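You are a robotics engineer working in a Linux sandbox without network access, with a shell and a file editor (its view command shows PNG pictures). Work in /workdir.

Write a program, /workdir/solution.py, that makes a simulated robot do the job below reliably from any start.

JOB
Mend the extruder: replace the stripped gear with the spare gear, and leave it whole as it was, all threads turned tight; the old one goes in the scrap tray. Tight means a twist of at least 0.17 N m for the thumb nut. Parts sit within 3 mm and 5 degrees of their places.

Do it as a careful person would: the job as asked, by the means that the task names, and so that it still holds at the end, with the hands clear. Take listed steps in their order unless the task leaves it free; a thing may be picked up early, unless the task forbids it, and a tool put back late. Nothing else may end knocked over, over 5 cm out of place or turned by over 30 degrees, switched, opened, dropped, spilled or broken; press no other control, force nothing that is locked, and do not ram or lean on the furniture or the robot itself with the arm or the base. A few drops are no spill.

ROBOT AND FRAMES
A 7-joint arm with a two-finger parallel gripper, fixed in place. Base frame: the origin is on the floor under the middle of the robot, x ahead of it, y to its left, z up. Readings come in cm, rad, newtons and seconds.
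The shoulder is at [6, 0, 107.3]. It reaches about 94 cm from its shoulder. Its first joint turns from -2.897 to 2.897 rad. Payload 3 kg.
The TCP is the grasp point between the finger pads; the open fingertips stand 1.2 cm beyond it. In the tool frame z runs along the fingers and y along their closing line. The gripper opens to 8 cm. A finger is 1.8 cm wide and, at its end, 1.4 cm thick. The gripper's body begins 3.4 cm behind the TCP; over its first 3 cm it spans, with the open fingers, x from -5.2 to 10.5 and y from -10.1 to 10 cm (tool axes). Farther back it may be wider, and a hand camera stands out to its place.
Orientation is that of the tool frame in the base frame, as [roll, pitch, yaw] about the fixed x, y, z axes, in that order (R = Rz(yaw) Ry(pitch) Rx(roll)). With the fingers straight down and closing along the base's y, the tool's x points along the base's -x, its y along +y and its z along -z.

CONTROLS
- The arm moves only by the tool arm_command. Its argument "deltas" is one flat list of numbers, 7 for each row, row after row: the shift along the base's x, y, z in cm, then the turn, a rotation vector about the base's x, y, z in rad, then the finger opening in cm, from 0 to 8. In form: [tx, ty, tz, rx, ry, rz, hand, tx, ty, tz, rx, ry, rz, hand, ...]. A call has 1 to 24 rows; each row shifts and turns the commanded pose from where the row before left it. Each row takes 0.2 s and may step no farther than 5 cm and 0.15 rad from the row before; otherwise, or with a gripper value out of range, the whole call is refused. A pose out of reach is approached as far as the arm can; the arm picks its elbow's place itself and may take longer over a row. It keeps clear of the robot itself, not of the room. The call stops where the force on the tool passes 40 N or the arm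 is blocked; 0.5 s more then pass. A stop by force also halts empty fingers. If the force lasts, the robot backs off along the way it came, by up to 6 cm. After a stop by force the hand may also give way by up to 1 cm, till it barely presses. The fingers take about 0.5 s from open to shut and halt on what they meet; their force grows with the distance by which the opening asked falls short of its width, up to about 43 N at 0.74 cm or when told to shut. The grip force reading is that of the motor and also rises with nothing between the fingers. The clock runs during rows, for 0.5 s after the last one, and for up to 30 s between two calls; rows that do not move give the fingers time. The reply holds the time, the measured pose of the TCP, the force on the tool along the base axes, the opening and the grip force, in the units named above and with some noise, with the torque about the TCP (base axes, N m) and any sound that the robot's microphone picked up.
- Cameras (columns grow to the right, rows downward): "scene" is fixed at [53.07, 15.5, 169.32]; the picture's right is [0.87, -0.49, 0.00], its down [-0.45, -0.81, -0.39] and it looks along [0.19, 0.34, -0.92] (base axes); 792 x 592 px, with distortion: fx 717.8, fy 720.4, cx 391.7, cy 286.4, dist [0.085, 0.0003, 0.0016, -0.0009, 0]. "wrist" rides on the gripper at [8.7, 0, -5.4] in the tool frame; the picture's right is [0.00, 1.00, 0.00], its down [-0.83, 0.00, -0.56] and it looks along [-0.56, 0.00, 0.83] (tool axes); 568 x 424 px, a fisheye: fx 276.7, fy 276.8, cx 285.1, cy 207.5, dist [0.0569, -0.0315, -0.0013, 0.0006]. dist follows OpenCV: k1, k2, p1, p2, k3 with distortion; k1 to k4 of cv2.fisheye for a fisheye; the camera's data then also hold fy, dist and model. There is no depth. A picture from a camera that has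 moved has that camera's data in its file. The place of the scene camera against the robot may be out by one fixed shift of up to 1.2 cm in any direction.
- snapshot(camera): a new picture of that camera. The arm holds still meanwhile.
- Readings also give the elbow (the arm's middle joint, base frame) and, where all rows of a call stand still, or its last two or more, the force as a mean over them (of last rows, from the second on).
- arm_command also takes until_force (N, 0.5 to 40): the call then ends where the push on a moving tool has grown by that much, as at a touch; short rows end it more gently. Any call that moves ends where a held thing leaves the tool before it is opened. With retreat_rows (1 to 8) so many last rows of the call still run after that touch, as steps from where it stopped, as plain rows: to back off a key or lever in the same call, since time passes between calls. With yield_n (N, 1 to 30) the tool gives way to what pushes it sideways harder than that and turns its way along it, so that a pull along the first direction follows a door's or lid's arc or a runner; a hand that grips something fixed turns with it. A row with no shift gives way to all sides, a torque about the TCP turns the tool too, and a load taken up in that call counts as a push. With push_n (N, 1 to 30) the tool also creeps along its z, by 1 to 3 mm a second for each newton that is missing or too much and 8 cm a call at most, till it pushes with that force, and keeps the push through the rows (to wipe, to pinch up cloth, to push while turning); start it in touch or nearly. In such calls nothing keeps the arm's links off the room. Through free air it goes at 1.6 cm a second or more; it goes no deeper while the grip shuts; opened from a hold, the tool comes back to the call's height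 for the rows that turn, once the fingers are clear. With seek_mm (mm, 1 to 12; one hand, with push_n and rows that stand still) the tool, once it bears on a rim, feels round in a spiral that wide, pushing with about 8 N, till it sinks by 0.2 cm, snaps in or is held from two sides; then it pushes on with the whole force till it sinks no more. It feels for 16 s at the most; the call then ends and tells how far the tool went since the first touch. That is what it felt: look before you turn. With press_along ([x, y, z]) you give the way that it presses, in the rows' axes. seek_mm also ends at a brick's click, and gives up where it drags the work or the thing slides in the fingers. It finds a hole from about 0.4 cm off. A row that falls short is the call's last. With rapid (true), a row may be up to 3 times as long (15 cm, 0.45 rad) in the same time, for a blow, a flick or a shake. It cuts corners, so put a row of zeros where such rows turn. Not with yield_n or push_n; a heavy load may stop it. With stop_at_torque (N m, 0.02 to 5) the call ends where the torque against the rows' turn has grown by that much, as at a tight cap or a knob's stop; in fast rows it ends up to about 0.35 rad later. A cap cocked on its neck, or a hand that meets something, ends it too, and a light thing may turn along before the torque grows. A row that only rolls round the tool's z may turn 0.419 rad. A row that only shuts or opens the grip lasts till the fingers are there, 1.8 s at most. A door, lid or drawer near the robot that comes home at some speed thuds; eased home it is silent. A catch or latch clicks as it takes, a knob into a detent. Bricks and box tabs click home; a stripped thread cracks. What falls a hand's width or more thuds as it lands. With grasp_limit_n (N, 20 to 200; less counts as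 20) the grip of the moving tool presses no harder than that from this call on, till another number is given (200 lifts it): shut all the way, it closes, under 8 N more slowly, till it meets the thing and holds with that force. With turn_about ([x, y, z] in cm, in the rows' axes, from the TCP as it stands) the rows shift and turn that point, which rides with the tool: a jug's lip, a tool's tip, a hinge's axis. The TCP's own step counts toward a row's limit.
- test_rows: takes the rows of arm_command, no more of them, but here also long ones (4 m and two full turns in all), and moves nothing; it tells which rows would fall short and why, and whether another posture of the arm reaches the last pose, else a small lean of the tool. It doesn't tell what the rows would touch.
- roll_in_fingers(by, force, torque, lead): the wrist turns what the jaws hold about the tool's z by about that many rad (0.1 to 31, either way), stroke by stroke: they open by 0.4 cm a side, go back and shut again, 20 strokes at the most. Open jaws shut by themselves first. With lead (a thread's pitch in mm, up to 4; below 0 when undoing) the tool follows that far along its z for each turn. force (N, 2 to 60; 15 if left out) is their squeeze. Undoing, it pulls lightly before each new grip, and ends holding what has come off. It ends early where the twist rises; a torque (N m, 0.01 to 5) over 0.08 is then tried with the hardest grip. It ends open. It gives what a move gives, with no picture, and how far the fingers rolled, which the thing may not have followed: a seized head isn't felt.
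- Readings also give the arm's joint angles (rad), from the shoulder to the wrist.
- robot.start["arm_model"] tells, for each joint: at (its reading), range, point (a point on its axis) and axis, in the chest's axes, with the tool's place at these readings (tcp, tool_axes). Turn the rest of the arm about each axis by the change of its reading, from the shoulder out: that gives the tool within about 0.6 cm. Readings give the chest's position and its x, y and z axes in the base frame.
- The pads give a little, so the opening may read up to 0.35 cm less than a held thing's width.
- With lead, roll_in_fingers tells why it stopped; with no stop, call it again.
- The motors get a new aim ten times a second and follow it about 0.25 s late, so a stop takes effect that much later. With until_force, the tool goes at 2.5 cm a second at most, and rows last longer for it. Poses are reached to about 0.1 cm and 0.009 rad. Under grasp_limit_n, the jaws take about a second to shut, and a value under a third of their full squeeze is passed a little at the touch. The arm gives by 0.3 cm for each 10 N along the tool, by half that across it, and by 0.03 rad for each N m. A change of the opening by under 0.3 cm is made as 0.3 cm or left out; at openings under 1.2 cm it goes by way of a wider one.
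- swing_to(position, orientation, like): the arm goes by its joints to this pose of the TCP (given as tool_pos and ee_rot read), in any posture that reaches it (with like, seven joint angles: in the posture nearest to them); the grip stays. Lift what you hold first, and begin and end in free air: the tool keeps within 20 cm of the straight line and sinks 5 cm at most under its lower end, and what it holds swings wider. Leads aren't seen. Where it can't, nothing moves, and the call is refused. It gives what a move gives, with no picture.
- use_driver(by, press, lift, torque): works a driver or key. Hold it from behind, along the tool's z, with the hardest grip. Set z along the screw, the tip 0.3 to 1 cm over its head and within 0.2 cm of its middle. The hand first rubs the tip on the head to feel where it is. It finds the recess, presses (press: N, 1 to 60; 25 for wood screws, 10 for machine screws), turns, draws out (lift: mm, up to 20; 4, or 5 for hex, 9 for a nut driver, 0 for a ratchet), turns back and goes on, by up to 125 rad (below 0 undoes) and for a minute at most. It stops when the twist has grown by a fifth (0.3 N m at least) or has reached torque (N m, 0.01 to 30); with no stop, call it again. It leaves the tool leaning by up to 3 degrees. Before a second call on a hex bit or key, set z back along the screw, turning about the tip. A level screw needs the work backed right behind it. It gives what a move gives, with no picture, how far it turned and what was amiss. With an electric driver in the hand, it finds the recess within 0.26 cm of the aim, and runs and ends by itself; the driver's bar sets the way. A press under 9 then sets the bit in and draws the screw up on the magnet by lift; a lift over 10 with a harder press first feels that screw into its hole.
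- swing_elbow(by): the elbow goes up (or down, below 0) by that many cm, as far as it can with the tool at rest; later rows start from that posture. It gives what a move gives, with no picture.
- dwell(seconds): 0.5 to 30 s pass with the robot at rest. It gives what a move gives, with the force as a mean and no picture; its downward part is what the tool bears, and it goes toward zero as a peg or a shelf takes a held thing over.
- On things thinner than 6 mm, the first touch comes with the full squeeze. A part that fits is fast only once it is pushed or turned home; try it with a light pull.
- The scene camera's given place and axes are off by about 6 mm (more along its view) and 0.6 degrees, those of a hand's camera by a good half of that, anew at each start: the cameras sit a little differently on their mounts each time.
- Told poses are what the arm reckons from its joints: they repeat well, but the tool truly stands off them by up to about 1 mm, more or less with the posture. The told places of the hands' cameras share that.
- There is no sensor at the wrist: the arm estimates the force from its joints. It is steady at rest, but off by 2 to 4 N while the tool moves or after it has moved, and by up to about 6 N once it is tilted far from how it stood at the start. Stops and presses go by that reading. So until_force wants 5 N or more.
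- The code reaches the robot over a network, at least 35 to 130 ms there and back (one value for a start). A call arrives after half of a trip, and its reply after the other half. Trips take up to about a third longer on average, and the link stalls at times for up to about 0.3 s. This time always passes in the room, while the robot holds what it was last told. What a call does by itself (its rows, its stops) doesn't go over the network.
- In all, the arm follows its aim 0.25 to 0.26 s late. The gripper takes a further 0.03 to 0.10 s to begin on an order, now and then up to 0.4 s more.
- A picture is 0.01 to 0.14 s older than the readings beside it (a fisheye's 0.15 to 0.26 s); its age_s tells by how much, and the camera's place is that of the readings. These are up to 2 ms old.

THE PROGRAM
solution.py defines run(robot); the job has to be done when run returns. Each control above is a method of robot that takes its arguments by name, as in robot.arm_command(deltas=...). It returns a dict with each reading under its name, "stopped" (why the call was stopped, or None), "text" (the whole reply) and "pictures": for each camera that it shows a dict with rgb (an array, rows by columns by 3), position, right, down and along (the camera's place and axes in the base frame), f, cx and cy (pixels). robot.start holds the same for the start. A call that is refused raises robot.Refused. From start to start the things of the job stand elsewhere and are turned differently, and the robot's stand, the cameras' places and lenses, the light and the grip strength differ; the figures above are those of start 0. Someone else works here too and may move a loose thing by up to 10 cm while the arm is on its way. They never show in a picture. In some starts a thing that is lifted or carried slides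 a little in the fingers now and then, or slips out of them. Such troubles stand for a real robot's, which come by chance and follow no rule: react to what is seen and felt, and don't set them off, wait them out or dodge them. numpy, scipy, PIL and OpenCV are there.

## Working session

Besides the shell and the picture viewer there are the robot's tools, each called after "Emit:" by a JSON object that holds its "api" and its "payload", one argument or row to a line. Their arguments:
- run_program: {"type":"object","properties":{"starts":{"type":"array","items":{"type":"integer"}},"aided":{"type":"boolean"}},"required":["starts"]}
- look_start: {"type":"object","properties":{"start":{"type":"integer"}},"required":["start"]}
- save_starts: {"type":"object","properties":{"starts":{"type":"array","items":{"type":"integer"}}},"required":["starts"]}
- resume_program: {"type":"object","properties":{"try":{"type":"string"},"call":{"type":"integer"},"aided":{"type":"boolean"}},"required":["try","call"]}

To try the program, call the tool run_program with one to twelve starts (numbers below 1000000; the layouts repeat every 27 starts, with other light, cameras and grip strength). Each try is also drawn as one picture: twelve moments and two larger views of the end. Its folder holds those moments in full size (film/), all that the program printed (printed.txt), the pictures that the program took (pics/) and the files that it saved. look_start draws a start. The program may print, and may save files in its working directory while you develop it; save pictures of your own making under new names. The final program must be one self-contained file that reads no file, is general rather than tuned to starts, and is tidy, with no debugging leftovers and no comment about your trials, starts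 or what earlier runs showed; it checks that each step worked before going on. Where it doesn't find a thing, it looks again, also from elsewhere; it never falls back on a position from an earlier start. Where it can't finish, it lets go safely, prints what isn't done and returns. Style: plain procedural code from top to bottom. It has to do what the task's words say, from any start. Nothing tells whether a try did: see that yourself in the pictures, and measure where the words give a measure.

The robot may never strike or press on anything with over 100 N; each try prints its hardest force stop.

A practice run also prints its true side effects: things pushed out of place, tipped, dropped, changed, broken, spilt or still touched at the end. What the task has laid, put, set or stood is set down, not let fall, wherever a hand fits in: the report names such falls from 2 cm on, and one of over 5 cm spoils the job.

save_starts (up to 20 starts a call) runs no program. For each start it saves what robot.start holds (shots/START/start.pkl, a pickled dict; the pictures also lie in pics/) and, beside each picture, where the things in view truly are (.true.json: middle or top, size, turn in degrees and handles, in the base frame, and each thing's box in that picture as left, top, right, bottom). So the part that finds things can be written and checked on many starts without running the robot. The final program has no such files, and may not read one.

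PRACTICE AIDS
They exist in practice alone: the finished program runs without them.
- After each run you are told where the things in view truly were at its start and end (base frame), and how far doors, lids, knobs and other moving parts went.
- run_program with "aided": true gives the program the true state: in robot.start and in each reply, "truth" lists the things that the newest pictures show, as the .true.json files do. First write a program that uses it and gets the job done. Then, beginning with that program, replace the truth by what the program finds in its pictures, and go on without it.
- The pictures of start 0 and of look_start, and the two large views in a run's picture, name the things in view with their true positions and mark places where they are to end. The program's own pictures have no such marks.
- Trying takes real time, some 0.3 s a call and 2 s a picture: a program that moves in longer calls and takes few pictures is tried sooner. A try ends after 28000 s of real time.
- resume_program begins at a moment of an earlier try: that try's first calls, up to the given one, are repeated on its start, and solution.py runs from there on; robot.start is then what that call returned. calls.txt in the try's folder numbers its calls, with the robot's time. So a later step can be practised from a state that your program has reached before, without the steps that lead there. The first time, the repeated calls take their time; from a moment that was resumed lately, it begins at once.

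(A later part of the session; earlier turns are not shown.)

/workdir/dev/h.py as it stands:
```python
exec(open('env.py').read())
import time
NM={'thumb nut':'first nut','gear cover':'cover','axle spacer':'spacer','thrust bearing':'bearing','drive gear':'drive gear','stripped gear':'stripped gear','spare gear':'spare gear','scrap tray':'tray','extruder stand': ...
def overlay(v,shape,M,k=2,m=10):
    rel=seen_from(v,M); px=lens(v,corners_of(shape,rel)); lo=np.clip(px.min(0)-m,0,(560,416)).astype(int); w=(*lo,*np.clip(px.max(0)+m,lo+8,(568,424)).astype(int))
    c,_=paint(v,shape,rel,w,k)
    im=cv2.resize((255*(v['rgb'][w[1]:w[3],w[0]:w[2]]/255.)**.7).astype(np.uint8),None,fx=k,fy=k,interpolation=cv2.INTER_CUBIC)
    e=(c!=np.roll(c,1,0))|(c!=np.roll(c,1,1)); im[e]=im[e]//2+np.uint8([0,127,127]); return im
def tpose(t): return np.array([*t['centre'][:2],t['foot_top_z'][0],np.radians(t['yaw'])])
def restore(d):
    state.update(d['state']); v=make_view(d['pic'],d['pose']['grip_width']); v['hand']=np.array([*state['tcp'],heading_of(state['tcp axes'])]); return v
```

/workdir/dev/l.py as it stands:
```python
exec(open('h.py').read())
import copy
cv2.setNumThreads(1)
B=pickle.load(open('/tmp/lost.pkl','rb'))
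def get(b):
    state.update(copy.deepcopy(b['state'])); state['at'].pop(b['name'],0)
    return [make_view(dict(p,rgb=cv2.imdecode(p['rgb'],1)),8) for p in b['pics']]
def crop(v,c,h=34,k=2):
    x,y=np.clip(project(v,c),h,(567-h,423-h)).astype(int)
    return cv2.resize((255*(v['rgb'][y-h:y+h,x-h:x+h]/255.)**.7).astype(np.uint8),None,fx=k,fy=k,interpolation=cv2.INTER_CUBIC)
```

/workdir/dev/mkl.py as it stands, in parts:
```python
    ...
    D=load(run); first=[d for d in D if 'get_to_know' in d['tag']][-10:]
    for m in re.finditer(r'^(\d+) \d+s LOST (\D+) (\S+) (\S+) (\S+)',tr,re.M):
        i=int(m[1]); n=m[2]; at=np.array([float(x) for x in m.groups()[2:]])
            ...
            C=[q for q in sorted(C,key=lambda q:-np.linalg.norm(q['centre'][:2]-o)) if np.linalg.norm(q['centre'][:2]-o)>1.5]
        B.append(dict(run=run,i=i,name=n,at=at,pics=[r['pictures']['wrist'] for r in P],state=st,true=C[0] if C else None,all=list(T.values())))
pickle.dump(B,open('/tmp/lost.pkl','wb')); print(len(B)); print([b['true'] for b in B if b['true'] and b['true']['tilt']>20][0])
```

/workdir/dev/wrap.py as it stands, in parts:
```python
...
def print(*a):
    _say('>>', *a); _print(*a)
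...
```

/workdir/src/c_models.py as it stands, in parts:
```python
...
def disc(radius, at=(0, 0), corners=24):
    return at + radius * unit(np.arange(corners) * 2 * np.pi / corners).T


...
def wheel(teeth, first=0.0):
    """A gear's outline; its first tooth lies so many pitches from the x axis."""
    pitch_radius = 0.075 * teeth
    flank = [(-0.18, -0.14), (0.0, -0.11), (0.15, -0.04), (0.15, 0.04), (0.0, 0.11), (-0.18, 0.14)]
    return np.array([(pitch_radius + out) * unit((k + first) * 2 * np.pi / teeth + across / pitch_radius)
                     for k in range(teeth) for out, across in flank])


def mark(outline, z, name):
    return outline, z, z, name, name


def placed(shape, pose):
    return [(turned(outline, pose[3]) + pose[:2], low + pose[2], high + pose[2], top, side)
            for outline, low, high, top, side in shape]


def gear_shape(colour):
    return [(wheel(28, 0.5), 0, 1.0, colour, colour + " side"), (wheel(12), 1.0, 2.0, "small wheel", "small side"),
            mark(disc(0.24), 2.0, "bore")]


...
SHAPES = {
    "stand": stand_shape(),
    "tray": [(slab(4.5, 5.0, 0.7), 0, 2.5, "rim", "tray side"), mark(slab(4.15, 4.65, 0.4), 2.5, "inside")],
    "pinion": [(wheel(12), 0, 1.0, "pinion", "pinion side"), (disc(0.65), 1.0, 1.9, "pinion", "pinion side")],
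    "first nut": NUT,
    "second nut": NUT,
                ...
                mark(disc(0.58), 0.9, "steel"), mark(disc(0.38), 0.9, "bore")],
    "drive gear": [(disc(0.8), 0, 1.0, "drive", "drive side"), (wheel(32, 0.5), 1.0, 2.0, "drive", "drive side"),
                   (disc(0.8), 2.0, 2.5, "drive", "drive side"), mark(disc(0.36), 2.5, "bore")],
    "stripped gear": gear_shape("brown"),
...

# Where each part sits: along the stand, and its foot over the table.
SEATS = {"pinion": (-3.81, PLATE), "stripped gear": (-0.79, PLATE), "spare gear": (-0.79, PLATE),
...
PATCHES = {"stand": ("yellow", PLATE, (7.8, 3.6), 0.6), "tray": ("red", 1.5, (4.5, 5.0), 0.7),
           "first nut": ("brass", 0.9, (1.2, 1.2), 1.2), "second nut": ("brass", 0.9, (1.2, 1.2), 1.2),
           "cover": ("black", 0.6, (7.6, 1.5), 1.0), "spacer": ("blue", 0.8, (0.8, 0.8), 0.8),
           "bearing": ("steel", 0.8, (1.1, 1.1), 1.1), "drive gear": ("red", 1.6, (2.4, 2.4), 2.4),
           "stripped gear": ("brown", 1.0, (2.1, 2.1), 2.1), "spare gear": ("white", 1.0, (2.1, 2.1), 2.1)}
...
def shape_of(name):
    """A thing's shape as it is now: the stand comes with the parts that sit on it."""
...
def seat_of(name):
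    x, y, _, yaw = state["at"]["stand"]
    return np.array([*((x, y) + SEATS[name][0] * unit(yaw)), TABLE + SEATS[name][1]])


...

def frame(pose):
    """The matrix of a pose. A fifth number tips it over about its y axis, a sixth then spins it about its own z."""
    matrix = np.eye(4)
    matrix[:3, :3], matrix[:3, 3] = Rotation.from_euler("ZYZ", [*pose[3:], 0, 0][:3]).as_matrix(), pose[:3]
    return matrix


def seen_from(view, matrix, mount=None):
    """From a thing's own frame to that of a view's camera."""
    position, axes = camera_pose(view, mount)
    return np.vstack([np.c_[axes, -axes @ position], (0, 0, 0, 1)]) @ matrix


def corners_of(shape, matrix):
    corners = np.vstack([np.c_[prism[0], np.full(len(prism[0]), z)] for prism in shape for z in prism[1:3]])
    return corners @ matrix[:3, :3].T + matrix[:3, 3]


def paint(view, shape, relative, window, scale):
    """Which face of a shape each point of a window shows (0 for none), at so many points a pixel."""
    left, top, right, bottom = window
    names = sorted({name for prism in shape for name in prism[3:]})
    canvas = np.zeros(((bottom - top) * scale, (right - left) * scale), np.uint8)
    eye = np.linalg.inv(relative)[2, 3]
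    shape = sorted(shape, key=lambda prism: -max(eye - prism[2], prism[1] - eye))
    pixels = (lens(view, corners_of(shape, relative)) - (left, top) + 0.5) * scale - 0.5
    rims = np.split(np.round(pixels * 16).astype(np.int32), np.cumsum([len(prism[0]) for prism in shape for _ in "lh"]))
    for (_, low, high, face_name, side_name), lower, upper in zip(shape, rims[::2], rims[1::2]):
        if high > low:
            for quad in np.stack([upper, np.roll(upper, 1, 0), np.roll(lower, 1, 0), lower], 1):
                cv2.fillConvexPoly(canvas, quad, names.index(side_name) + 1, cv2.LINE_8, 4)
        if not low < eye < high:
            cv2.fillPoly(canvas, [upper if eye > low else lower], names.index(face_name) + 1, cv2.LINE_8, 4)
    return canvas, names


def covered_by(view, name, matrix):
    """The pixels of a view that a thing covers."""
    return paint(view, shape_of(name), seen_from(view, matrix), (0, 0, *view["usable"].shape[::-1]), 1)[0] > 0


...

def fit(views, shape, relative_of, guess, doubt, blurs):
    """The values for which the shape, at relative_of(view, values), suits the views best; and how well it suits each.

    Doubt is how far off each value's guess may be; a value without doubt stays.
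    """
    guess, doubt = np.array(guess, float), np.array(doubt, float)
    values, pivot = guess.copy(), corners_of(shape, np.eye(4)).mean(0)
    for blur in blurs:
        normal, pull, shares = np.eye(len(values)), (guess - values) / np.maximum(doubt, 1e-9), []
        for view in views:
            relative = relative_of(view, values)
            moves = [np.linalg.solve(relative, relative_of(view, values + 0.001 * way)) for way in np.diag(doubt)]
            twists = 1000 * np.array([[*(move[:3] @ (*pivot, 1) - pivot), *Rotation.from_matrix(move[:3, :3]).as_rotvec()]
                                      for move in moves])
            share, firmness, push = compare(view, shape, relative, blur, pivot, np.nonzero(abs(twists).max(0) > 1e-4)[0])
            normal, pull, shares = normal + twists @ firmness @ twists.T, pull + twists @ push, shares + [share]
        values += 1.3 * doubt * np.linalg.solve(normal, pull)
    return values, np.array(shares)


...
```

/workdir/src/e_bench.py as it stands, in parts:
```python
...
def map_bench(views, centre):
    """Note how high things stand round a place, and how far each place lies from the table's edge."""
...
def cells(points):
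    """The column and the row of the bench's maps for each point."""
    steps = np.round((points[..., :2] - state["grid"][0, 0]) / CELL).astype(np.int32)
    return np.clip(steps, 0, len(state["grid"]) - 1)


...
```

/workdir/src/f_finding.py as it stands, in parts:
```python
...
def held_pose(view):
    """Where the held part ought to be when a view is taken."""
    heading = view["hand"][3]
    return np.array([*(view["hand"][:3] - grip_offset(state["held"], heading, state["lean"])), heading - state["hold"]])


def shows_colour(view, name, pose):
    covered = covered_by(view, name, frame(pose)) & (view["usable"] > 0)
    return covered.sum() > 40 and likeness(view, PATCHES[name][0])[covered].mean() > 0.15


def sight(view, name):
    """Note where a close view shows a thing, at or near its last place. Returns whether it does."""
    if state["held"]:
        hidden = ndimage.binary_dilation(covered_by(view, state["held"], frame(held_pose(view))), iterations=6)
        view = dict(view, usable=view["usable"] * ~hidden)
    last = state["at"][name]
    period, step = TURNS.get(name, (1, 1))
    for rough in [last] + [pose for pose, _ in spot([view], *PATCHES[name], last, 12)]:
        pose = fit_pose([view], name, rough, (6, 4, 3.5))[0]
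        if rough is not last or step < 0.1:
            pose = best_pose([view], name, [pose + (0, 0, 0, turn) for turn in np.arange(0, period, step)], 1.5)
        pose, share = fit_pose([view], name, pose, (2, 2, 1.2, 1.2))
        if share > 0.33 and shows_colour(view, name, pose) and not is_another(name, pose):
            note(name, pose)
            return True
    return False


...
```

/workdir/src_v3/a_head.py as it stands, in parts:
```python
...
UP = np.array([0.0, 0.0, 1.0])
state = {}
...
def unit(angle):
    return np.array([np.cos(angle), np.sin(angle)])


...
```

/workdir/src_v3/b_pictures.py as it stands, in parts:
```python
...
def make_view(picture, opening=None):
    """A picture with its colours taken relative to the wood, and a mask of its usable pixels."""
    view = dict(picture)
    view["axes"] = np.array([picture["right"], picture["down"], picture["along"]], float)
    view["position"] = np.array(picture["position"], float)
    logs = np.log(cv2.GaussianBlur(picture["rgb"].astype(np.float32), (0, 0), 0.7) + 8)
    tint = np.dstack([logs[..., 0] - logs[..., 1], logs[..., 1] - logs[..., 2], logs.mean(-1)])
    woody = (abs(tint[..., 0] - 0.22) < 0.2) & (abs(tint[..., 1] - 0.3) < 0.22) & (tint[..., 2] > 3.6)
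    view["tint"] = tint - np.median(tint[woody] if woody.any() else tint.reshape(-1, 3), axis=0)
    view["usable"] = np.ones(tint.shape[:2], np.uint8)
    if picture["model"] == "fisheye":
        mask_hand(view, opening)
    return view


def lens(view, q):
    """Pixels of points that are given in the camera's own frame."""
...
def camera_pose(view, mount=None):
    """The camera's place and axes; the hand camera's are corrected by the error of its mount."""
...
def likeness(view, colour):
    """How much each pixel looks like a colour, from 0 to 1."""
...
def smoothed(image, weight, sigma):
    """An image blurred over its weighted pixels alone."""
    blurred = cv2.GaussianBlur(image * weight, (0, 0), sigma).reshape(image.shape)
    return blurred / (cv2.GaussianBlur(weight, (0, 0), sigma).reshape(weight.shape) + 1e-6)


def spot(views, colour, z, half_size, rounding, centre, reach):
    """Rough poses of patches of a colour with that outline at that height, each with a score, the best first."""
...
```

View /tmp/m.jpg

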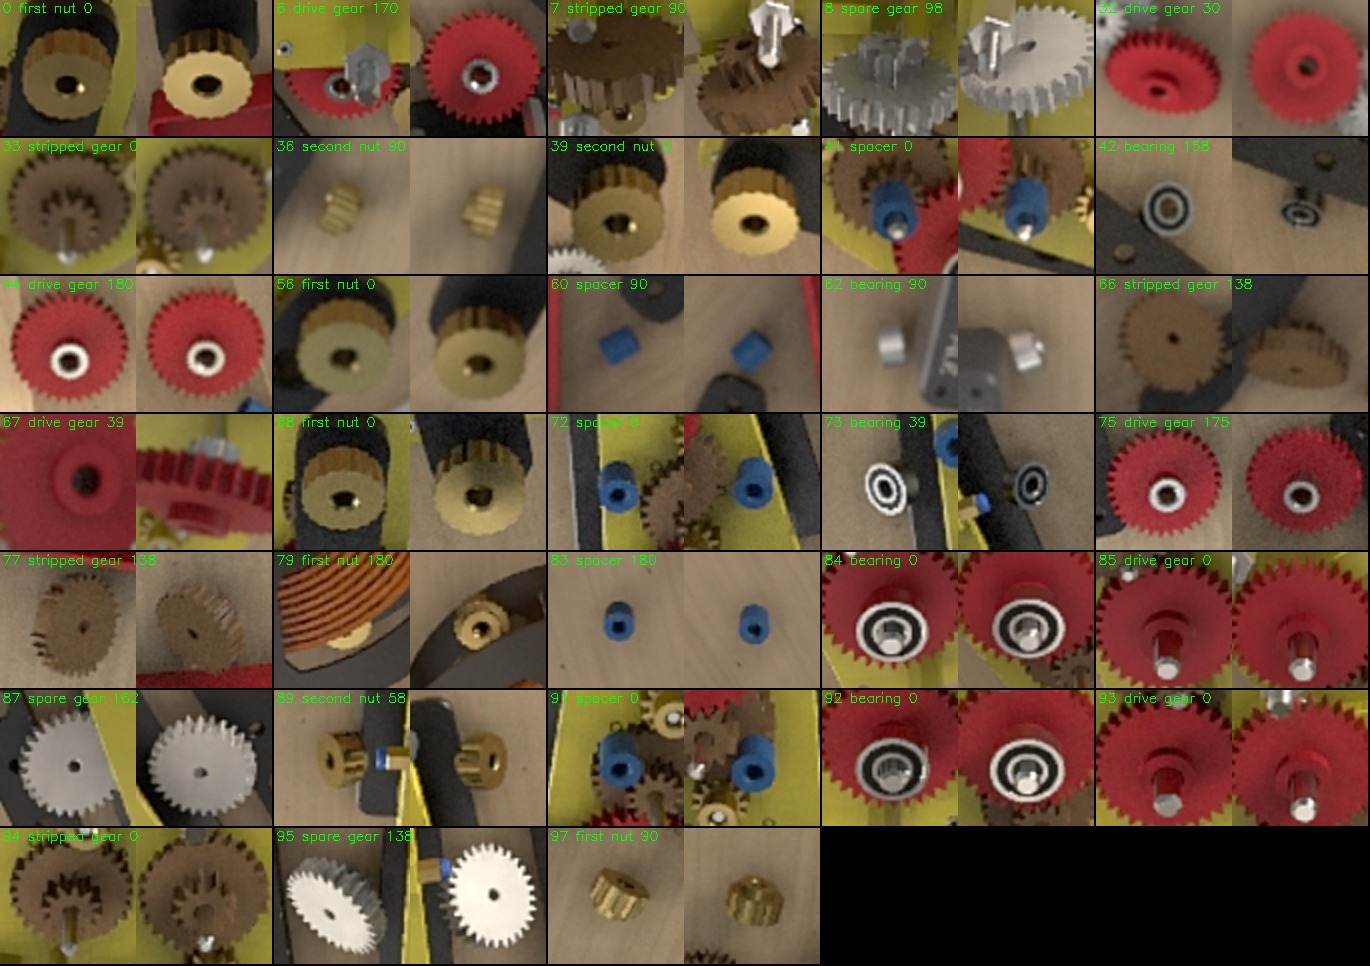

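```bash
cd /workdir && cp -r src src_v4 && python3 - <<'EOF'
def sub(p,a,b):
    s=open(p).read(); assert s.count(a)==1,(p,a,s.count(a)); open(p,'w').write(s.replace(a,b))
p='src/c_models.py'; s=open(p).read()
a=s.index('def frame(pose):'); b=s.index('def fit(views')
s=s[:a]+'''def frame(pose):
    matrix = np.eye(4)
    matrix[:3, :3], matrix[:3, 3] = Rotation.from_euler("z", pose[3]).as_matrix(), pose[:3]
    return matrix


def nudge(twist, pivot):
    """The matrix of a shift and a turn about a pivot."""
    matrix = np.eye(4)
    matrix[:3, :3] = Rotation.from_rotvec(twist[3:]).as_matrix()
    matrix[:3, 3] = twist[:3] + pivot - matrix[:3, :3] @ pivot
    return matrix


def seen_from(view, matrix, mount=None):
    """From a thing's own frame to that of a view's camera."""
    position, axes = camera_pose(view, mount)
    return np.vstack([np.c_[axes, -axes @ position], (0, 0, 0, 1)]) @ matrix


def corners_of(shape, matrix):
    corners = np.vstack([np.c_[prism[0], np.full(len(prism[0]), z)] for prism in shape for z in prism[1:3]])
    return corners @ matrix[:3, :3].T + matrix[:3, 3]


def paint(view, shape, relative, window=None, scale=1):
    """Which of the FACES each point of a window shows (0 for none), at so many points a pixel."""
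    left, top, right, bottom = window or (0, 0, *view["usable"].shape[::-1])
    canvas = np.zeros(((bottom - top) * scale, (right - left) * scale), np.uint8)
    if not shape:
        return canvas
    eye = np.linalg.inv(relative)[2, 3]
    shape = sorted(shape, key=lambda prism: -max(eye - prism[2], prism[1] - eye))
    pixels = (lens(view, corners_of(shape, relative)) - (left, top) + 0.5) * scale - 0.5
    rims = np.split(np.round(pixels * 16).astype(np.int32), np.cumsum([len(prism[0]) for prism in shape for _ in "lh"]))
    for (_, low, high, face, side), lower, upper in zip(shape, rims[::2], rims[1::2]):
        if high > low:
            for quad in np.stack([upper, np.roll(upper, 1, 0), np.roll(lower, 1, 0), lower], 1):
                cv2.fillConvexPoly(canvas, quad, FACES[side], cv2.LINE_8, 4)
        if not low < eye < high:
            cv2.fillPoly(canvas, [upper if eye > low else lower], FACES[face], cv2.LINE_8, 4)
    return canvas


def among_others(view, name, z):
    """A view made ready for a thing at a height: the other things are its backdrop, or hide it if they are higher."""
    others = {other: pose for other, pose in state["at"].items() if other != name}
    if state["held"] not in (None, name):
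        others[state["held"]] = held_pose(view)
    prisms = [prism for other, pose in others.items() for prism in placed(shape_of(other), pose)]
    relative = seen_from(view, np.eye(4))
    hidden = cv2.dilate(paint(view, [prism for prism in prisms if prism[1] > z], relative), np.ones((9, 9)))
    backdrop = paint(view, [prism for prism in prisms if prism[1] <= z], relative, None, 3)
    return dict(view, usable=view["usable"] * (hidden == 0), backdrop=backdrop)


def compare(view, shape, relative, blur, pivot=None, ways=()):
    """Paint a shape over the view's backdrop, colour the faces to suit the picture, and compare the edges of both.

    Returns the share of the edges left over by the backdrop that the shape explains, and the normal equations
    for the given ones of the six ways in which it can be nudged.
    """
    corners, limit = corners_of(shape, relative), np.array(view["usable"].shape[::-1])
    pixels = lens(view, corners)
    low = np.clip(pixels.min(0) - 4 * blur - 4, 0, limit - 8).astype(int)
    window = left, top, right, bottom = *low, *np.clip(pixels.max(0) + 4 * blur + 4, low + 8, limit).astype(int)
    size, scale = (right - left, bottom - top), 1 if blur > 3 else 3
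    usable = view["usable"][top:bottom, left:right, None].astype(np.float32)
    backdrop = view["backdrop"][3 * top:3 * bottom, 3 * left:3 * right]
    backdrop = backdrop if scale == 3 else backdrop[1::3, 1::3]

    def shrunk(image):
        return cv2.resize(image.astype(np.float32), size, interpolation=cv2.INTER_AREA)

    def edges(image, softness):
        return (smoothed(image, usable, np.hypot(blur, softness)) - smoothed(image, usable, 3 * blur))[near]

    def painted(twist):
        canvas = paint(view, shape, relative @ nudge(twist, pivot), window, scale)
        return np.where(canvas, canvas, backdrop)

    def coloured(canvas):
        shown = np.nonzero(np.bincount(canvas[::2, ::2].ravel()))[0]
        faces = edges(np.dstack([shrunk(canvas == face) for face in shown]), 0.8)
        palette, weight = np.zeros((len(FACES) + 1, 3), np.float32), 1
        for _ in range(3):
            palette[shown] = np.linalg.solve(faces.T @ (weight * faces) + 0.05 * np.eye(len(shown)), faces.T @ (weight * seen))
            error = seen - faces @ palette[shown]
            spread = (error ** 2).sum(-1, keepdims=True)
            weight = 1 / (1 + spread / (4 * spread.mean()))
        return palette, error, weight

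    canvas = paint(view, shape, relative, window, scale)
    near = (cv2.GaussianBlur(shrunk(canvas > 0), (0, 0), 1.5 * blur) > 0.03) & (usable[..., 0] > 0)
    if near.sum() < 30:
        return 0.0, np.zeros((6, 6)), np.zeros(6)
    red, green, blue = np.moveaxis(view["rgb"][top:bottom, left:right].astype(np.float32), -1, 0)
    seen = edges(np.dstack([(red + green + blue) / 3, 1.5 * (red - green), 1.5 * (green - blue)]), 0)
    palette, error, weight = coloured(np.where(canvas, canvas, backdrop))
    slopes = np.zeros((6, *error.shape))
    for k in ways:
        step = 0.6 * blur * np.linalg.norm(corners.mean(0)) / view["f"]
        step /= 1 if k < 3 else np.linalg.norm(corners.std(0))
        ahead, behind = (shrunk(palette[painted(np.eye(6)[k] * way)]) for way in (step, -step))
        slopes[k] = edges(ahead - behind, 0.8) / (2 * step)
    weighted = (slopes * weight).reshape(6, -1) / ((error ** 2).mean() * 60 * blur ** 2)
    share = 1 - (error ** 2).sum() / (coloured(backdrop)[1] ** 2).sum()
    return share, weighted @ slopes.reshape(6, -1).T, weighted @ error.ravel()


'''+s[b:]
open(p,'w').write(s)
sub(p,'''(wheel(12), 1.0, 2.0, "small wheel", "small side"),''','''(wheel(12), 1.0, 2.0, colour + " top", colour + " flank"),''')
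sub(p,'''            mark(disc(0.24), 2.0, "bore")]''','''            mark(disc(0.24), 0, "bore"), mark(disc(0.24), 2.0, "bore")]''')
sub(p,'''# Where each part sits''','''FACES = {face: number + 1 for number, face in enumerate(
    sorted({face for shape in SHAPES.values() for prism in shape for face in prism[3:]}))}

# Where each part sits''')
sub(p,'''    "drive gear": [(disc(0.8), 0, 1.0, "drive", "drive side"), (wheel(32, 0.5), 1.0, 2.0, "drive", "drive side"),
                   (disc(0.8), 2.0, 2.5, "drive", "drive side"), mark(disc(0.36), 2.5, "bore")],''','''    "drive gear": [(disc(0.72), 0, 1.0, "hob", "hob side"), (wheel(32, 0.5), 1.0, 2.0, "drive", "drive side"),
                   (disc(0.8), 2.0, 2.5, "drive", "drive side"), mark(disc(0.36), 0, "bore"), mark(disc(0.36), 2.5, "bore")],''')
sub('src/b_pictures.py','''    view["usable"] = np.ones(tint.shape[:2], np.uint8)
''','''    view["usable"] = np.ones(tint.shape[:2], np.uint8)
    view["backdrop"] = np.zeros(3 * np.array(tint.shape[:2]), np.uint8)
''')
sub('src/f_finding.py','''def shows_colour(view, name, pose):
    covered = covered_by(view, name, frame(pose)) & (view["usable"] > 0)
    return covered.sum() > 40 and likeness(view, PATCHES[name][0])[covered].mean() > 0.15
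''','''def colour_shown(view, name, matrix):
    """How much of a thing's colour a view shows where that is supposed to be."""
    covered = (paint(view, shape_of(name), seen_from(view, matrix)) > 0) & (view["usable"] > 0)
    return likeness(view, PATCHES[name][0])[covered].sum() / max(covered.sum(), 100)
''')
sub('src/f_finding.py','''    if state["held"]:
        hidden = ndimage.binary_dilation(covered_by(view, state["held"], frame(held_pose(view))), iterations=6)
        view = dict(view, usable=view["usable"] * ~hidden)
    last = state["at"][name]
''','''    last = state["at"][name]
    view = among_others(view, name, max(prism[2] for prism in placed(shape_of(name), last)))
''')
sub('src/f_finding.py','shows_colour(view, name, pose) and','colour_shown(view, name, frame(pose)) > 0.15 and')
sub('dev/h.py','c,_=paint(v,shape,rel,w,k)','c=paint(v,shape,rel,w,k)')
EOF
cd dev; ls -la /tmp/bench.pkl; export OMP_NUM_THREADS=1 OPENBLAS_NUM_THREADS=1
cat > /tmp/old_env.py <<'EOF'
EOF
(python3 bench.py nut,spacer,bearing,cover 2 > /tmp/a.txt 2>&1 & python3 bench.py gear,tray,stand 3 > /tmp/b.txt 2>&1; wait); cat /tmp/a.txt /tmp/b.txt
```

```text
-rw-r--r-- 1 agent agent 121478669 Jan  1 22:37 /tmp/bench.pkl
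('bearing', np.False_) n 5 ok 5 share [0.72 0.75 0.81] err [0.1  0.18 0.2 ] yaw>3: 0 t 0.1
('bearing', np.True_) n 3 ok 3 share [0.72 0.73 0.81] err [0.09 0.1  0.11] yaw>3: 0 t 0.1
('cover', np.False_) n 7 ok 7 share [0.68 0.73 0.78] err [0.08 0.23 0.23] yaw>3: 0 t 0.3
('cover', np.True_) n 4 ok 4 share [0.83 0.85 0.89] err [0.06 0.09 0.1 ] yaw>3: 0 t 0.3
('nut', np.False_) n 14 ok 14 share [0.37 0.41 0.57] err [0.1  0.23 0.26] yaw>3: 0 t 0.1
('nut', np.True_) n 9 ok 9 share [0.44 0.54 0.61] err [0.08 0.13 0.17] yaw>3: 0 t 0.1
('spacer', np.False_) n 6 ok 6 share [0.8  0.81 0.84] err [0.07 0.19 0.27] yaw>3: 0 t 0.1
('spacer', np.True_) n 4 ok 4 share [0.85 0.85 0.85] err [0.06 0.09 0.09] yaw>3: 0 t 0.1
013_start13 283 spare gear [ 0.    0.2   0.26 26.81  0.6 ]
013_start13 566 stand [1.   0.49 0.32 0.4  3.06]
013_start14 46 stand [1.   0.39 0.31 0.03 1.58]
('drive gear', np.False_) n 2 ok 2 share [0.58 0.59 0.61] err [0.07 0.08 0.08] yaw>3: 0 t 0.2
('drive gear', np.True_) n 4 ok 4 share [0.7  0.71 0.75] err [0.13 0.23 0.25] yaw>3: 0 t 0.1
('spare gear', np.False_) n 11 ok 10 share [0.2  0.54 0.75] err [0.05 0.1  0.26] yaw>3: 5 t 0.3
('spare gear', np.True_) n 8 ok 8 share [0.62 0.65 0.71] err [0.1  0.16 0.26] yaw>3: 6 t 0.2
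('stand', np.True_) n 43 ok 43 share [0.39 0.6  0.67] err [0.09 0.23 0.32] yaw>3: 0 t 1.3
('tray', np.False_) n 2 ok 2 share [0.71 0.71 0.73] err [0.06 0.06 0.06] yaw>3: 0 t 0.5
('tray', np.True_) n 9 ok 9 share [0.65 0.68 0.8 ] err [0.12 0.26 0.27] yaw>3: 0 t 0.4
```

```bash
cd /workdir && cat > dev/s1.py <<'EOF'
def toothless(shape):
    return [(disc(np.linalg.norm(outline, axis=1).mean()) if len(outline) > 60 else outline, *rest) for outline, *rest in shape]

def middle_of(name):
    heights = [z for prism in SHAPES[name] for z in prism[1:3]]
    return UP * (min(heights) + max(heights)) / 2

def unaccounted(view, colour):
    known = among_others(view, None, np.inf)["backdrop"][1::3, 1::3]
    usual = np.bincount(known.ravel(), (likeness(view, colour) * view["usable"]).ravel()) / (np.bincount(known.ravel(), view["usable"].ravel()) + 1)
    usual[0] = 0
    return dict(view, **{colour: np.clip(likeness(view, colour) - ndimage.maximum_filter(usual[known], 5), 0, 1).astype(np.float32)})

def candidates(views, name, centre, reach):
    colour, _, half_size, rounding = PATCHES[name]
    views = [unaccounted(view, colour) for view in views]
    found = [(pose + (0, 0, z, 0), score) for z in (0.8, 1.8, 3, 4.5, 6.3, 7.5, 9, 10.5)
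             for pose, score in spot(views, colour, z, half_size, rounding, centre, reach)]
    places = []
    for pose, score in sorted(found, key=lambda found: -found[1]):
        if all(np.linalg.norm((pose - other[0])[:3] * (1, 1, 0.4)) > 1 + rounding for other in places):
            places.append((pose, score))
    return places[:6]
EOF
cd dev; cat > t11.py <<'EOF'
exec(open('l.py').read()); exec(open('s1.py').read())
for k,b in list(enumerate(B))[int(sys.argv[1])::2]:
    t=b['true']
    if not t or t['centre'][2]<70 or t['centre'][2]>89 or 'cover' in state.get('x',''): continue
    V=get(b); n=b['name']; d=np.linalg.norm(t['centre'][:2]-b['at'][:2])
    if d>16 or np.linalg.norm(t['centre'][:2]-seat_of(n)[:2])<.5: continue
    t0=time.time(); C=candidates(V,n,b['at'],16)
    e=[np.linalg.norm(p[:2]-t['centre'][:2]) for p,s in C]; j=int(np.argmin(e)) if C else -1
    if j!=0 or e[j]>.7 or abs(C[j][0][2]-t['centre'][2])>1: print(k,n,'tilt',t['tilt'],'z',t['centre'][2],'d %.0f'%d,'rank',j,C and (C[j][0][:3]-t['centre']),np.array([s for p,s in C]))
print('%.1f'%(time.time()-t0))
EOF
export OMP_NUM_THREADS=1 OPENBLAS_NUM_THREADS=1
(python3 t11.py 0 > /tmp/a.txt 2>&1 & python3 t11.py 1 > /tmp/b.txt 2>&1; wait); cat /tmp/a.txt /tmp/b.txt | sort -n
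```

```text
0.1
0.2
8 spare gear tilt 98 z 83.9 d 1 rank 2 [ 0.25 -0.87  1.1 ] [0.64 0.5  0.26]
35 second nut tilt 90 z 77.2 d 12 rank 1 [-0.42 -0.12 -0.4 ] [0.9  0.8  0.68 0.54 0.42 0.41]
36 second nut tilt 90 z 77.2 d 0 rank 1 [-0.4  0.   0.6] [0.91 0.81 0.53 0.38 0.31 0.3 ]
42 bearing tilt 158 z 76.8 d 5 rank 1 [0.11 0.27 0.  ] [0.77 0.76 0.69 0.69 0.65 0.64]
62 bearing tilt 90 z 77.1 d 0 rank 2 [2.  0.4 3.4] [0.64 0.51 0.43 0.43 0.43 0.41]
69 second nut tilt 0 z 76.7 d 1 rank 2 [0.   0.07 0.1 ] [0.9  0.77 0.7  0.4  0.39 0.34]
73 bearing tilt 39 z 77.0 d 3 rank 5 [-0.4  -0.14 -0.2 ] [0.79 0.69 0.64 0.64 0.57 0.56]
78 first nut tilt 180 z 77.0 d 9 rank 2 [ 0.25 -0.23 -0.2 ] [0.7  0.67 0.52 0.49 0.44 0.33]
80 second nut tilt 0 z 76.7 d 1 rank 1 [0.15 0.1  0.1 ] [0.88 0.81 0.63 0.56 0.42 0.39]
89 second nut tilt 58 z 77.2 d 0 rank 3 [-0.07 -0.02  0.6 ] [0.91 0.85 0.76 0.76 0.7  0.66]
95 spare gear tilt 138 z 77.4 d 5 rank 1 [ 0.06 -0.59  0.4 ] [0.75 0.67 0.6  0.56 0.39 0.35]
96 first nut tilt 90 z 77.2 d 7 rank 1 [-0.16 -0.05 -0.4 ] [0.85 0.83 0.66 0.53 0.52 0.4 ]
101 second nut tilt 0 z 76.7 d 0 rank 5 [ 0.  -0.4  0.1] [0.45 0.35 0.3  0.29 0.28 0.26]
```

```bash
cd /workdir/dev && python3 - <<'EOF'
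s=open('mkl.py').read()
s=s.replace("    for m in re.finditer","""    st=[d for d in D if d['tag'].startswith('find')][0]['state']; state.update(st); state['at']=dict(st['at'])
    map_bench([make_view(d['pic'],8) for d in first],st['at']['stand']); MAP=dict(grid=state['grid'],heights=state['heights'])
    for m in re.finditer""")
s=s.replace("state=st,","state=st,map=MAP,")
open('mkl.py','w').write(s)
s=open('l.py').read().replace("state['at'].pop","state.update(b['map']); state['at'].pop"); open('l.py','w').write(s)
EOF
python3 mkl.py $(cd ../runs; ls -d 015*) | head -1
cat >> s1.py <<'EOF'

def candidates(views, name, centre, reach):
    colour, _, half_size, rounding = PATCHES[name]
    views = [unaccounted(view, colour) for view in views]
    found = []
    for z in (0.8, 1.8, 3, 4.5, 6.3, 7.5, 9, 10.5):
        for pose, score in spot(views, colour, z, half_size, rounding, centre, reach):
            found.append((pose + (0, 0, z, 0), score * (1 if state["heights"][tuple(cells(pose)[::-1])] < z else 0.3)))
    places = []
    for pose, score in sorted(found, key=lambda found: -found[1]):
        if all(np.linalg.norm((pose - other[0])[:3] * (1, 1, 0.4)) > 1 + rounding for other in places):
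            places.append((pose, score))
    return places[:4]

def fit_freely(views, name, matrix, blurs, doubt=(1, 1, 1, .4, .4, .2)):
    middle = middle_of(name)
    twist, shares = fit(views, toothless(SHAPES[name]), lambda view, twist: seen_from(view, matrix @ nudge(twist, middle)),
                        np.zeros(6), np.array(doubt) * (1, 1, 1, 1, 1, name == "cover"), blurs)
    return matrix @ nudge(twist, middle), np.sort(shares)[1:].mean()

def share_of(views, name, matrix, blur):
    return np.sort([compare(view, toothless(SHAPES[name]), seen_from(view, matrix), blur)[0] for view in views])[1:].mean()

def fit_fallen(views, name, place):
    views = [among_others(view, name, place[2]) for view in views]
    middle = middle_of(name)
    tips = [(0, 0), (np.pi, 0)] + [(tilt, way) for tilt in np.radians([45, 90, 135]) for way in np.radians(range(0, 360, 45))]
    if name == "cover": tips = [(0, 0), (.4, 0), (.4, np.pi), (.6, np.pi / 2), (.6, -np.pi / 2)]
    start = frame(place - (*middle, 0))
    if name != "cover": start = fit_freely(views, name, start, (8, 6, 5), (1, 1, 1, 0, 0, 0))[0]
    starts = [start @ nudge(np.array([0, 0, 0, *(tilt * unit(way + np.pi / 2)), 0]), middle) for tilt, way in tips]
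    if name == "cover": starts += [m @ nudge(np.array([0,0,0,0,0,np.pi]), middle) for m in starts[:1]]
    sh = [share_of(views, name, m, 3.5) for m in starts]
    keep = {0, 1, *np.argsort(sh)[-3:]}
    res = [fit_freely(views, name, starts[k], (5, 3.5, 3.5, 2, 2)) for k in keep]
    return sorted(res, key=lambda r: -r[1])
EOF
cat > t12.py <<'EOF'
exec(open('l.py').read()); exec(open('s1.py').read())
def tilt(M): return np.degrees(np.arccos(np.clip(M[2,2],-1,1)))
sel=[int(x) for x in sys.argv[2:]]
for k,b in [(k,b) for k,b in enumerate(B) if not sel or k in sel][int(sys.argv[1])::2]:
    t=b['true']
    if not t or t['centre'][2]<70 or t['centre'][2]>89: continue
    V=get(b); n=b['name']; d=np.linalg.norm(t['centre'][:2]-b['at'][:2])
    if d>8: continue
    t0=time.time(); C=candidates(V,n,b['at'],16)
    R=[fit_fallen(V,n,p) for p,s in C[:3]]
    if not R: print(k,n,'none'); continue
    j=int(np.argmax([r[0][1] for r in R])); M,s=R[j][0]; c=(M@(*middle_of(n),1))[:3]
    sym=n in('spacer','bearing','cover'); f=(lambda a:min(a,180-a)) if sym else (lambda a:a)
    alt=max([s2 for M2,s2 in R[j] if abs(f(tilt(M2))-f(tilt(M)))>30]+[0]); oth=max([r[0][1] for r in R if np.linalg.norm(r[0][0][:2,3]-M[:2,3])>2.5]+[0])
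    bad=np.linalg.norm(c-t['centre'])>.45 or abs(f(tilt(M))-f(t['tilt']))>8
    print(k,n,'z %.1f'%t['centre'][2],'tilt',t['tilt'],'got %.0f'%tilt(M),'err',(c-t['centre']).round(1),'share %.2f alt %.2f other %.2f'%(s,alt,oth),'c%d %.0fs'%(j,time.time()-t0),'BAD'*int(bad),flush=True)
EOF
export OMP_NUM_THREADS=1 OPENBLAS_NUM_THREADS=1
(python3 t12.py 0 > /tmp/a.txt 2>&1 & python3 t12.py 1 > /tmp/b.txt 2>&1; wait); cat /tmp/a.txt /tmp/b.txt | sort -k2,3 -s | sed 's/first //;s/second //' | sort -k2,2 -s
```

```text
107
30 bearing z 76.4 tilt 0 got 1 err [-0.  -0.   0.2] share 0.74 alt 0.68 other 0.29 c0 4s 
42 bearing z 76.8 tilt 158 got 22 err [ 0.  -0.   0.1] share 0.80 alt 0.00 other 0.39 c1 4s 
62 bearing z 77.1 tilt 90 got 153 err [  3.5 -14.8   8.4] share 0.37 alt 0.21 other 0.19 c2 6s BAD
84 bearing z 84.5 tilt 0 got 98 err [15.3 -2.4 -6.7] share 0.51 alt 0.46 other 0.28 c2 4s BAD
92 bearing z 84.5 tilt 0 got 1 err [0.  0.  0.1] share 0.78 alt 0.00 other 0.29 c1 6s 
73 bearing z 77.0 tilt 39 got 22 err [13.5 13.8  0.4] share 0.54 alt 0.53 other 0.29 c1 4s BAD
28 cover z 85.5 tilt 0 got 11 err [  9.6 -14.8  -5.1] share 0.22 alt 0.00 other 0.00 c2 8s BAD
40 cover z 76.4 tilt 0 got 3 err [0.1 0.  0. ] share 0.86 alt 0.00 other 0.13 c0 21s 
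58 cover z 85.5 tilt 0 got 1 err [-0.1  0.1 -0. ] share 0.52 alt 0.00 other 0.23 c0 34s 
90 cover z 76.4 tilt 0 got 1 err [ 0.1  0.1 -0. ] share 0.84 alt 0.00 other 0.17 c0 14s 
71 cover z 76.4 tilt 0 got 0 err [ 0.1  0.  -0. ] share 0.85 alt 0.00 other 0.21 c0 14s 
81 cover z 76.4 tilt 0 got 1 err [-0.  0.  0.] share 0.91 alt 0.00 other 0.31 c0 16s 
6 drive gear z 77.4 tilt 170 got 170 err [-0.  -0.1 -0. ] share 0.91 alt 0.66 other 0.00 c0 3s 
32 drive gear z 77.5 tilt 30 got 31 err [-0.1 -0.  -0. ] share 0.90 alt 0.86 other 0.00 c0 3s 
44 drive gear z 77.2 tilt 180 got 179 err [ 0.  -0.1  0.1] share 0.92 alt 0.64 other 0.00 c0 2s 
64 drive gear z 77.2 tilt 0 got 1 err [-0.   0.1 -0. ] share 0.91 alt 0.90 other 0.55 c0 6s 
74 drive gear z 77.3 tilt 175 got 174 err [-0.  -0.1 -0. ] share 0.93 alt 0.70 other 0.00 c0 3s 
67 drive gear z 86.4 tilt 39 got 41 err [-0.1  0.1  0.1] share 0.74 alt 0.50 other 0.30 c0 12s 
75 drive gear z 77.3 tilt 175 got 175 err [-0.  -0.1 -0. ] share 0.92 alt 0.66 other 0.00 c0 4s 
85 drive gear z 82.8 tilt 0 got 179 err [0.  0.  0.5] share 0.51 alt 0.48 other 0.00 c0 5s BAD
93 drive gear z 82.8 tilt 0 got 179 err [-0.   0.   0.5] share 0.55 alt 0.52 other 0.00 c0 6s BAD
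0 nut z 87.2 tilt 0 got 14 err [15.8 14.8 -3.6] share 0.24 alt 0.24 other 0.22 c2 3s BAD
26 nut z 76.7 tilt 0 got 0 err [-0.1 -0.   0. ] share 0.92 alt 0.89 other 0.39 c0 3s 
38 nut z 76.7 tilt 0 got 0 err [ 0. -0.  0.] share 0.93 alt 0.91 other 0.45 c0 5s 
48 nut z 76.7 tilt 0 got 1 err [ 0.  -0.   0.1] share 0.94 alt 0.90 other 0.26 c0 3s 
56 nut z 87.2 tilt 0 got 0 err [-0.1  0.1  0. ] share 0.86 alt 0.68 other 0.59 c2 7s 
68 nut z 87.2 tilt 0 got 133 err [12.2  8.1 -7.3] share 0.55 alt 0.50 other 0.34 c2 4s BAD
88 nut z 76.7 tilt 0 got 3 err [-0.   0.  -0.1] share 0.72 alt 0.69 other 0.37 c0 4s 
96 nut z 77.2 tilt 90 got 143 err [-0.1  0.1 -0.2] share 0.50 alt 0.49 other 0.40 c1 4s BAD
9 nut z 76.7 tilt 0 got 1 err [ 0.1  0.1 -0. ] share 0.90 alt 0.89 other 0.34 c0 3s 
49 nut z 76.7 tilt 0 got 1 err [-0.1  0.   0.1] share 0.93 alt 0.91 other 0.35 c0 4s 
79 nut z 77.0 tilt 180 got 167 err [ 0.4 -0.1  2.1] share 0.37 alt 0.37 other 0.26 c0 4s BAD
97 nut z 77.2 tilt 90 got 130 err [-0.2  0.2 -0.1] share 0.55 alt 0.50 other 0.20 c0 5s BAD
99 nut z 76.7 tilt 0 got 1 err [-0.  -0.1  0. ] share 0.92 alt 0.91 other 0.29 c0 4s 
36 nut z 77.2 tilt 90 got 175 err [-0.3  0.   0.1] share 0.63 alt 0.63 other 0.60 c0 5s BAD
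80 nut z 76.7 tilt 0 got 178 err [-0. -0.  0.] share 0.83 alt 0.81 other 0.54 c0 5s BAD
1 nut z 76.7 tilt 0 got 2 err [-0. -0. -0.] share 0.84 alt 0.82 other 0.62 c0 5s 
27 nut z 76.7 tilt 0 got 2 err [-0.1 -0.  -0. ] share 0.86 alt 0.84 other 0.40 c0 3s 
39 nut z 87.2 tilt 0 got 152 err [11.5 -2.1 -9.8] share 0.52 alt 0.48 other 0.37 c1 5s BAD
57 nut z 76.7 tilt 0 got 2 err [-0.1  0.1 -0. ] share 0.85 alt 0.83 other 0.59 c0 6s 
69 nut z 76.7 tilt 0 got 166 err [-0.  0. -0.] share 0.62 alt 0.60 other 0.51 c0 5s BAD
89 nut z 77.2 tilt 58 got 56 err [-0.  0. -0.] share 0.77 alt 0.76 other 0.38 c1 5s 
101 nut z 76.7 tilt 0 got 131 err [-1.4 15.3  3.7] share 0.40 alt 0.36 other 0.35 c1 4s BAD
60 spacer z 76.6 tilt 90 got 88 err [-0.1  0.1  0.1] share 0.92 alt 0.88 other 0.31 c0 6s 
72 spacer z 82.3 tilt 0 got 2 err [ 0.1 -0.1  0. ] share 0.91 alt 0.70 other 0.49 c0 4s 
29 spacer z 76.7 tilt 0 got 2 err [-0.  -0.1  0.1] share 0.95 alt 0.83 other 0.30 c0 4s 
41 spacer z 84.3 tilt 0 got 177 err [ 0.  -0.   0.1] share 0.54 alt 0.46 other 0.43 c0 6s 
83 spacer z 76.7 tilt 180 got 0 err [0. 0. 0.] share 0.98 alt 0.87 other 0.54 c0 5s 
91 spacer z 83.2 tilt 0 got 2 err [-0.   0.1  0.1] share 0.89 alt 0.66 other 0.00 c0 4s 
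8 spare gear z 83.9 tilt 98 got 87 err [ 0.4 -0.8  0.1] share 0.46 alt 0.27 other 0.28 c2 8s BAD
34 spare gear z 77.0 tilt 0 got 0 err [-0.1  0.   0.1] share 0.89 alt 0.67 other 0.26 c0 7s 
47 spare gear z 77.0 tilt 0 got 0 err [ 0. -0.  0.] share 0.90 alt 0.69 other 0.40 c0 6s 
87 spare gear z 77.5 tilt 162 got 160 err [ 0.  -0.   0.1] share 0.91 alt 0.84 other 0.37 c0 9s 
95 spare gear z 77.4 tilt 138 got 43 err [ 0.  -0.7  0.8] share 0.82 alt 0.37 other 0.28 c0 7s BAD
46 stripped gear z 77.0 tilt 0 got 1 err [-0.  -0.1  0. ] share 0.76 alt 0.54 other 0.00 c0 3s 
66 stripped gear z 77.4 tilt 138 got 27 err [-0.3  0.5  0.6] share 0.54 alt 0.51 other 0.52 c0 14s BAD
94 stripped gear z 82.6 tilt 0 got 2 err [ 0.1  0.1 -0.1] share 0.67 alt 0.63 other 0.24 c0 7s 
7 stripped gear z 84.6 tilt 90 got 89 err [-0.1 -0.1  0. ] share 0.58 alt 0.16 other 0.21 c0 5s 
33 stripped gear z 82.6 tilt 0 got 1 err [-0.  -0.1 -0.1] share 0.66 alt 0.61 other 0.33 c0 7s 
45 stripped gear z 77.0 tilt 0 got 2 err [-0.  -0.1  0. ] share 0.78 alt 0.56 other 0.00 c0 2s 
77 stripped gear z 77.4 tilt 138 got 29 err [-6.6 14.3  0.2] share 0.43 alt 0.38 other 0.40 c2 10s BAD
```

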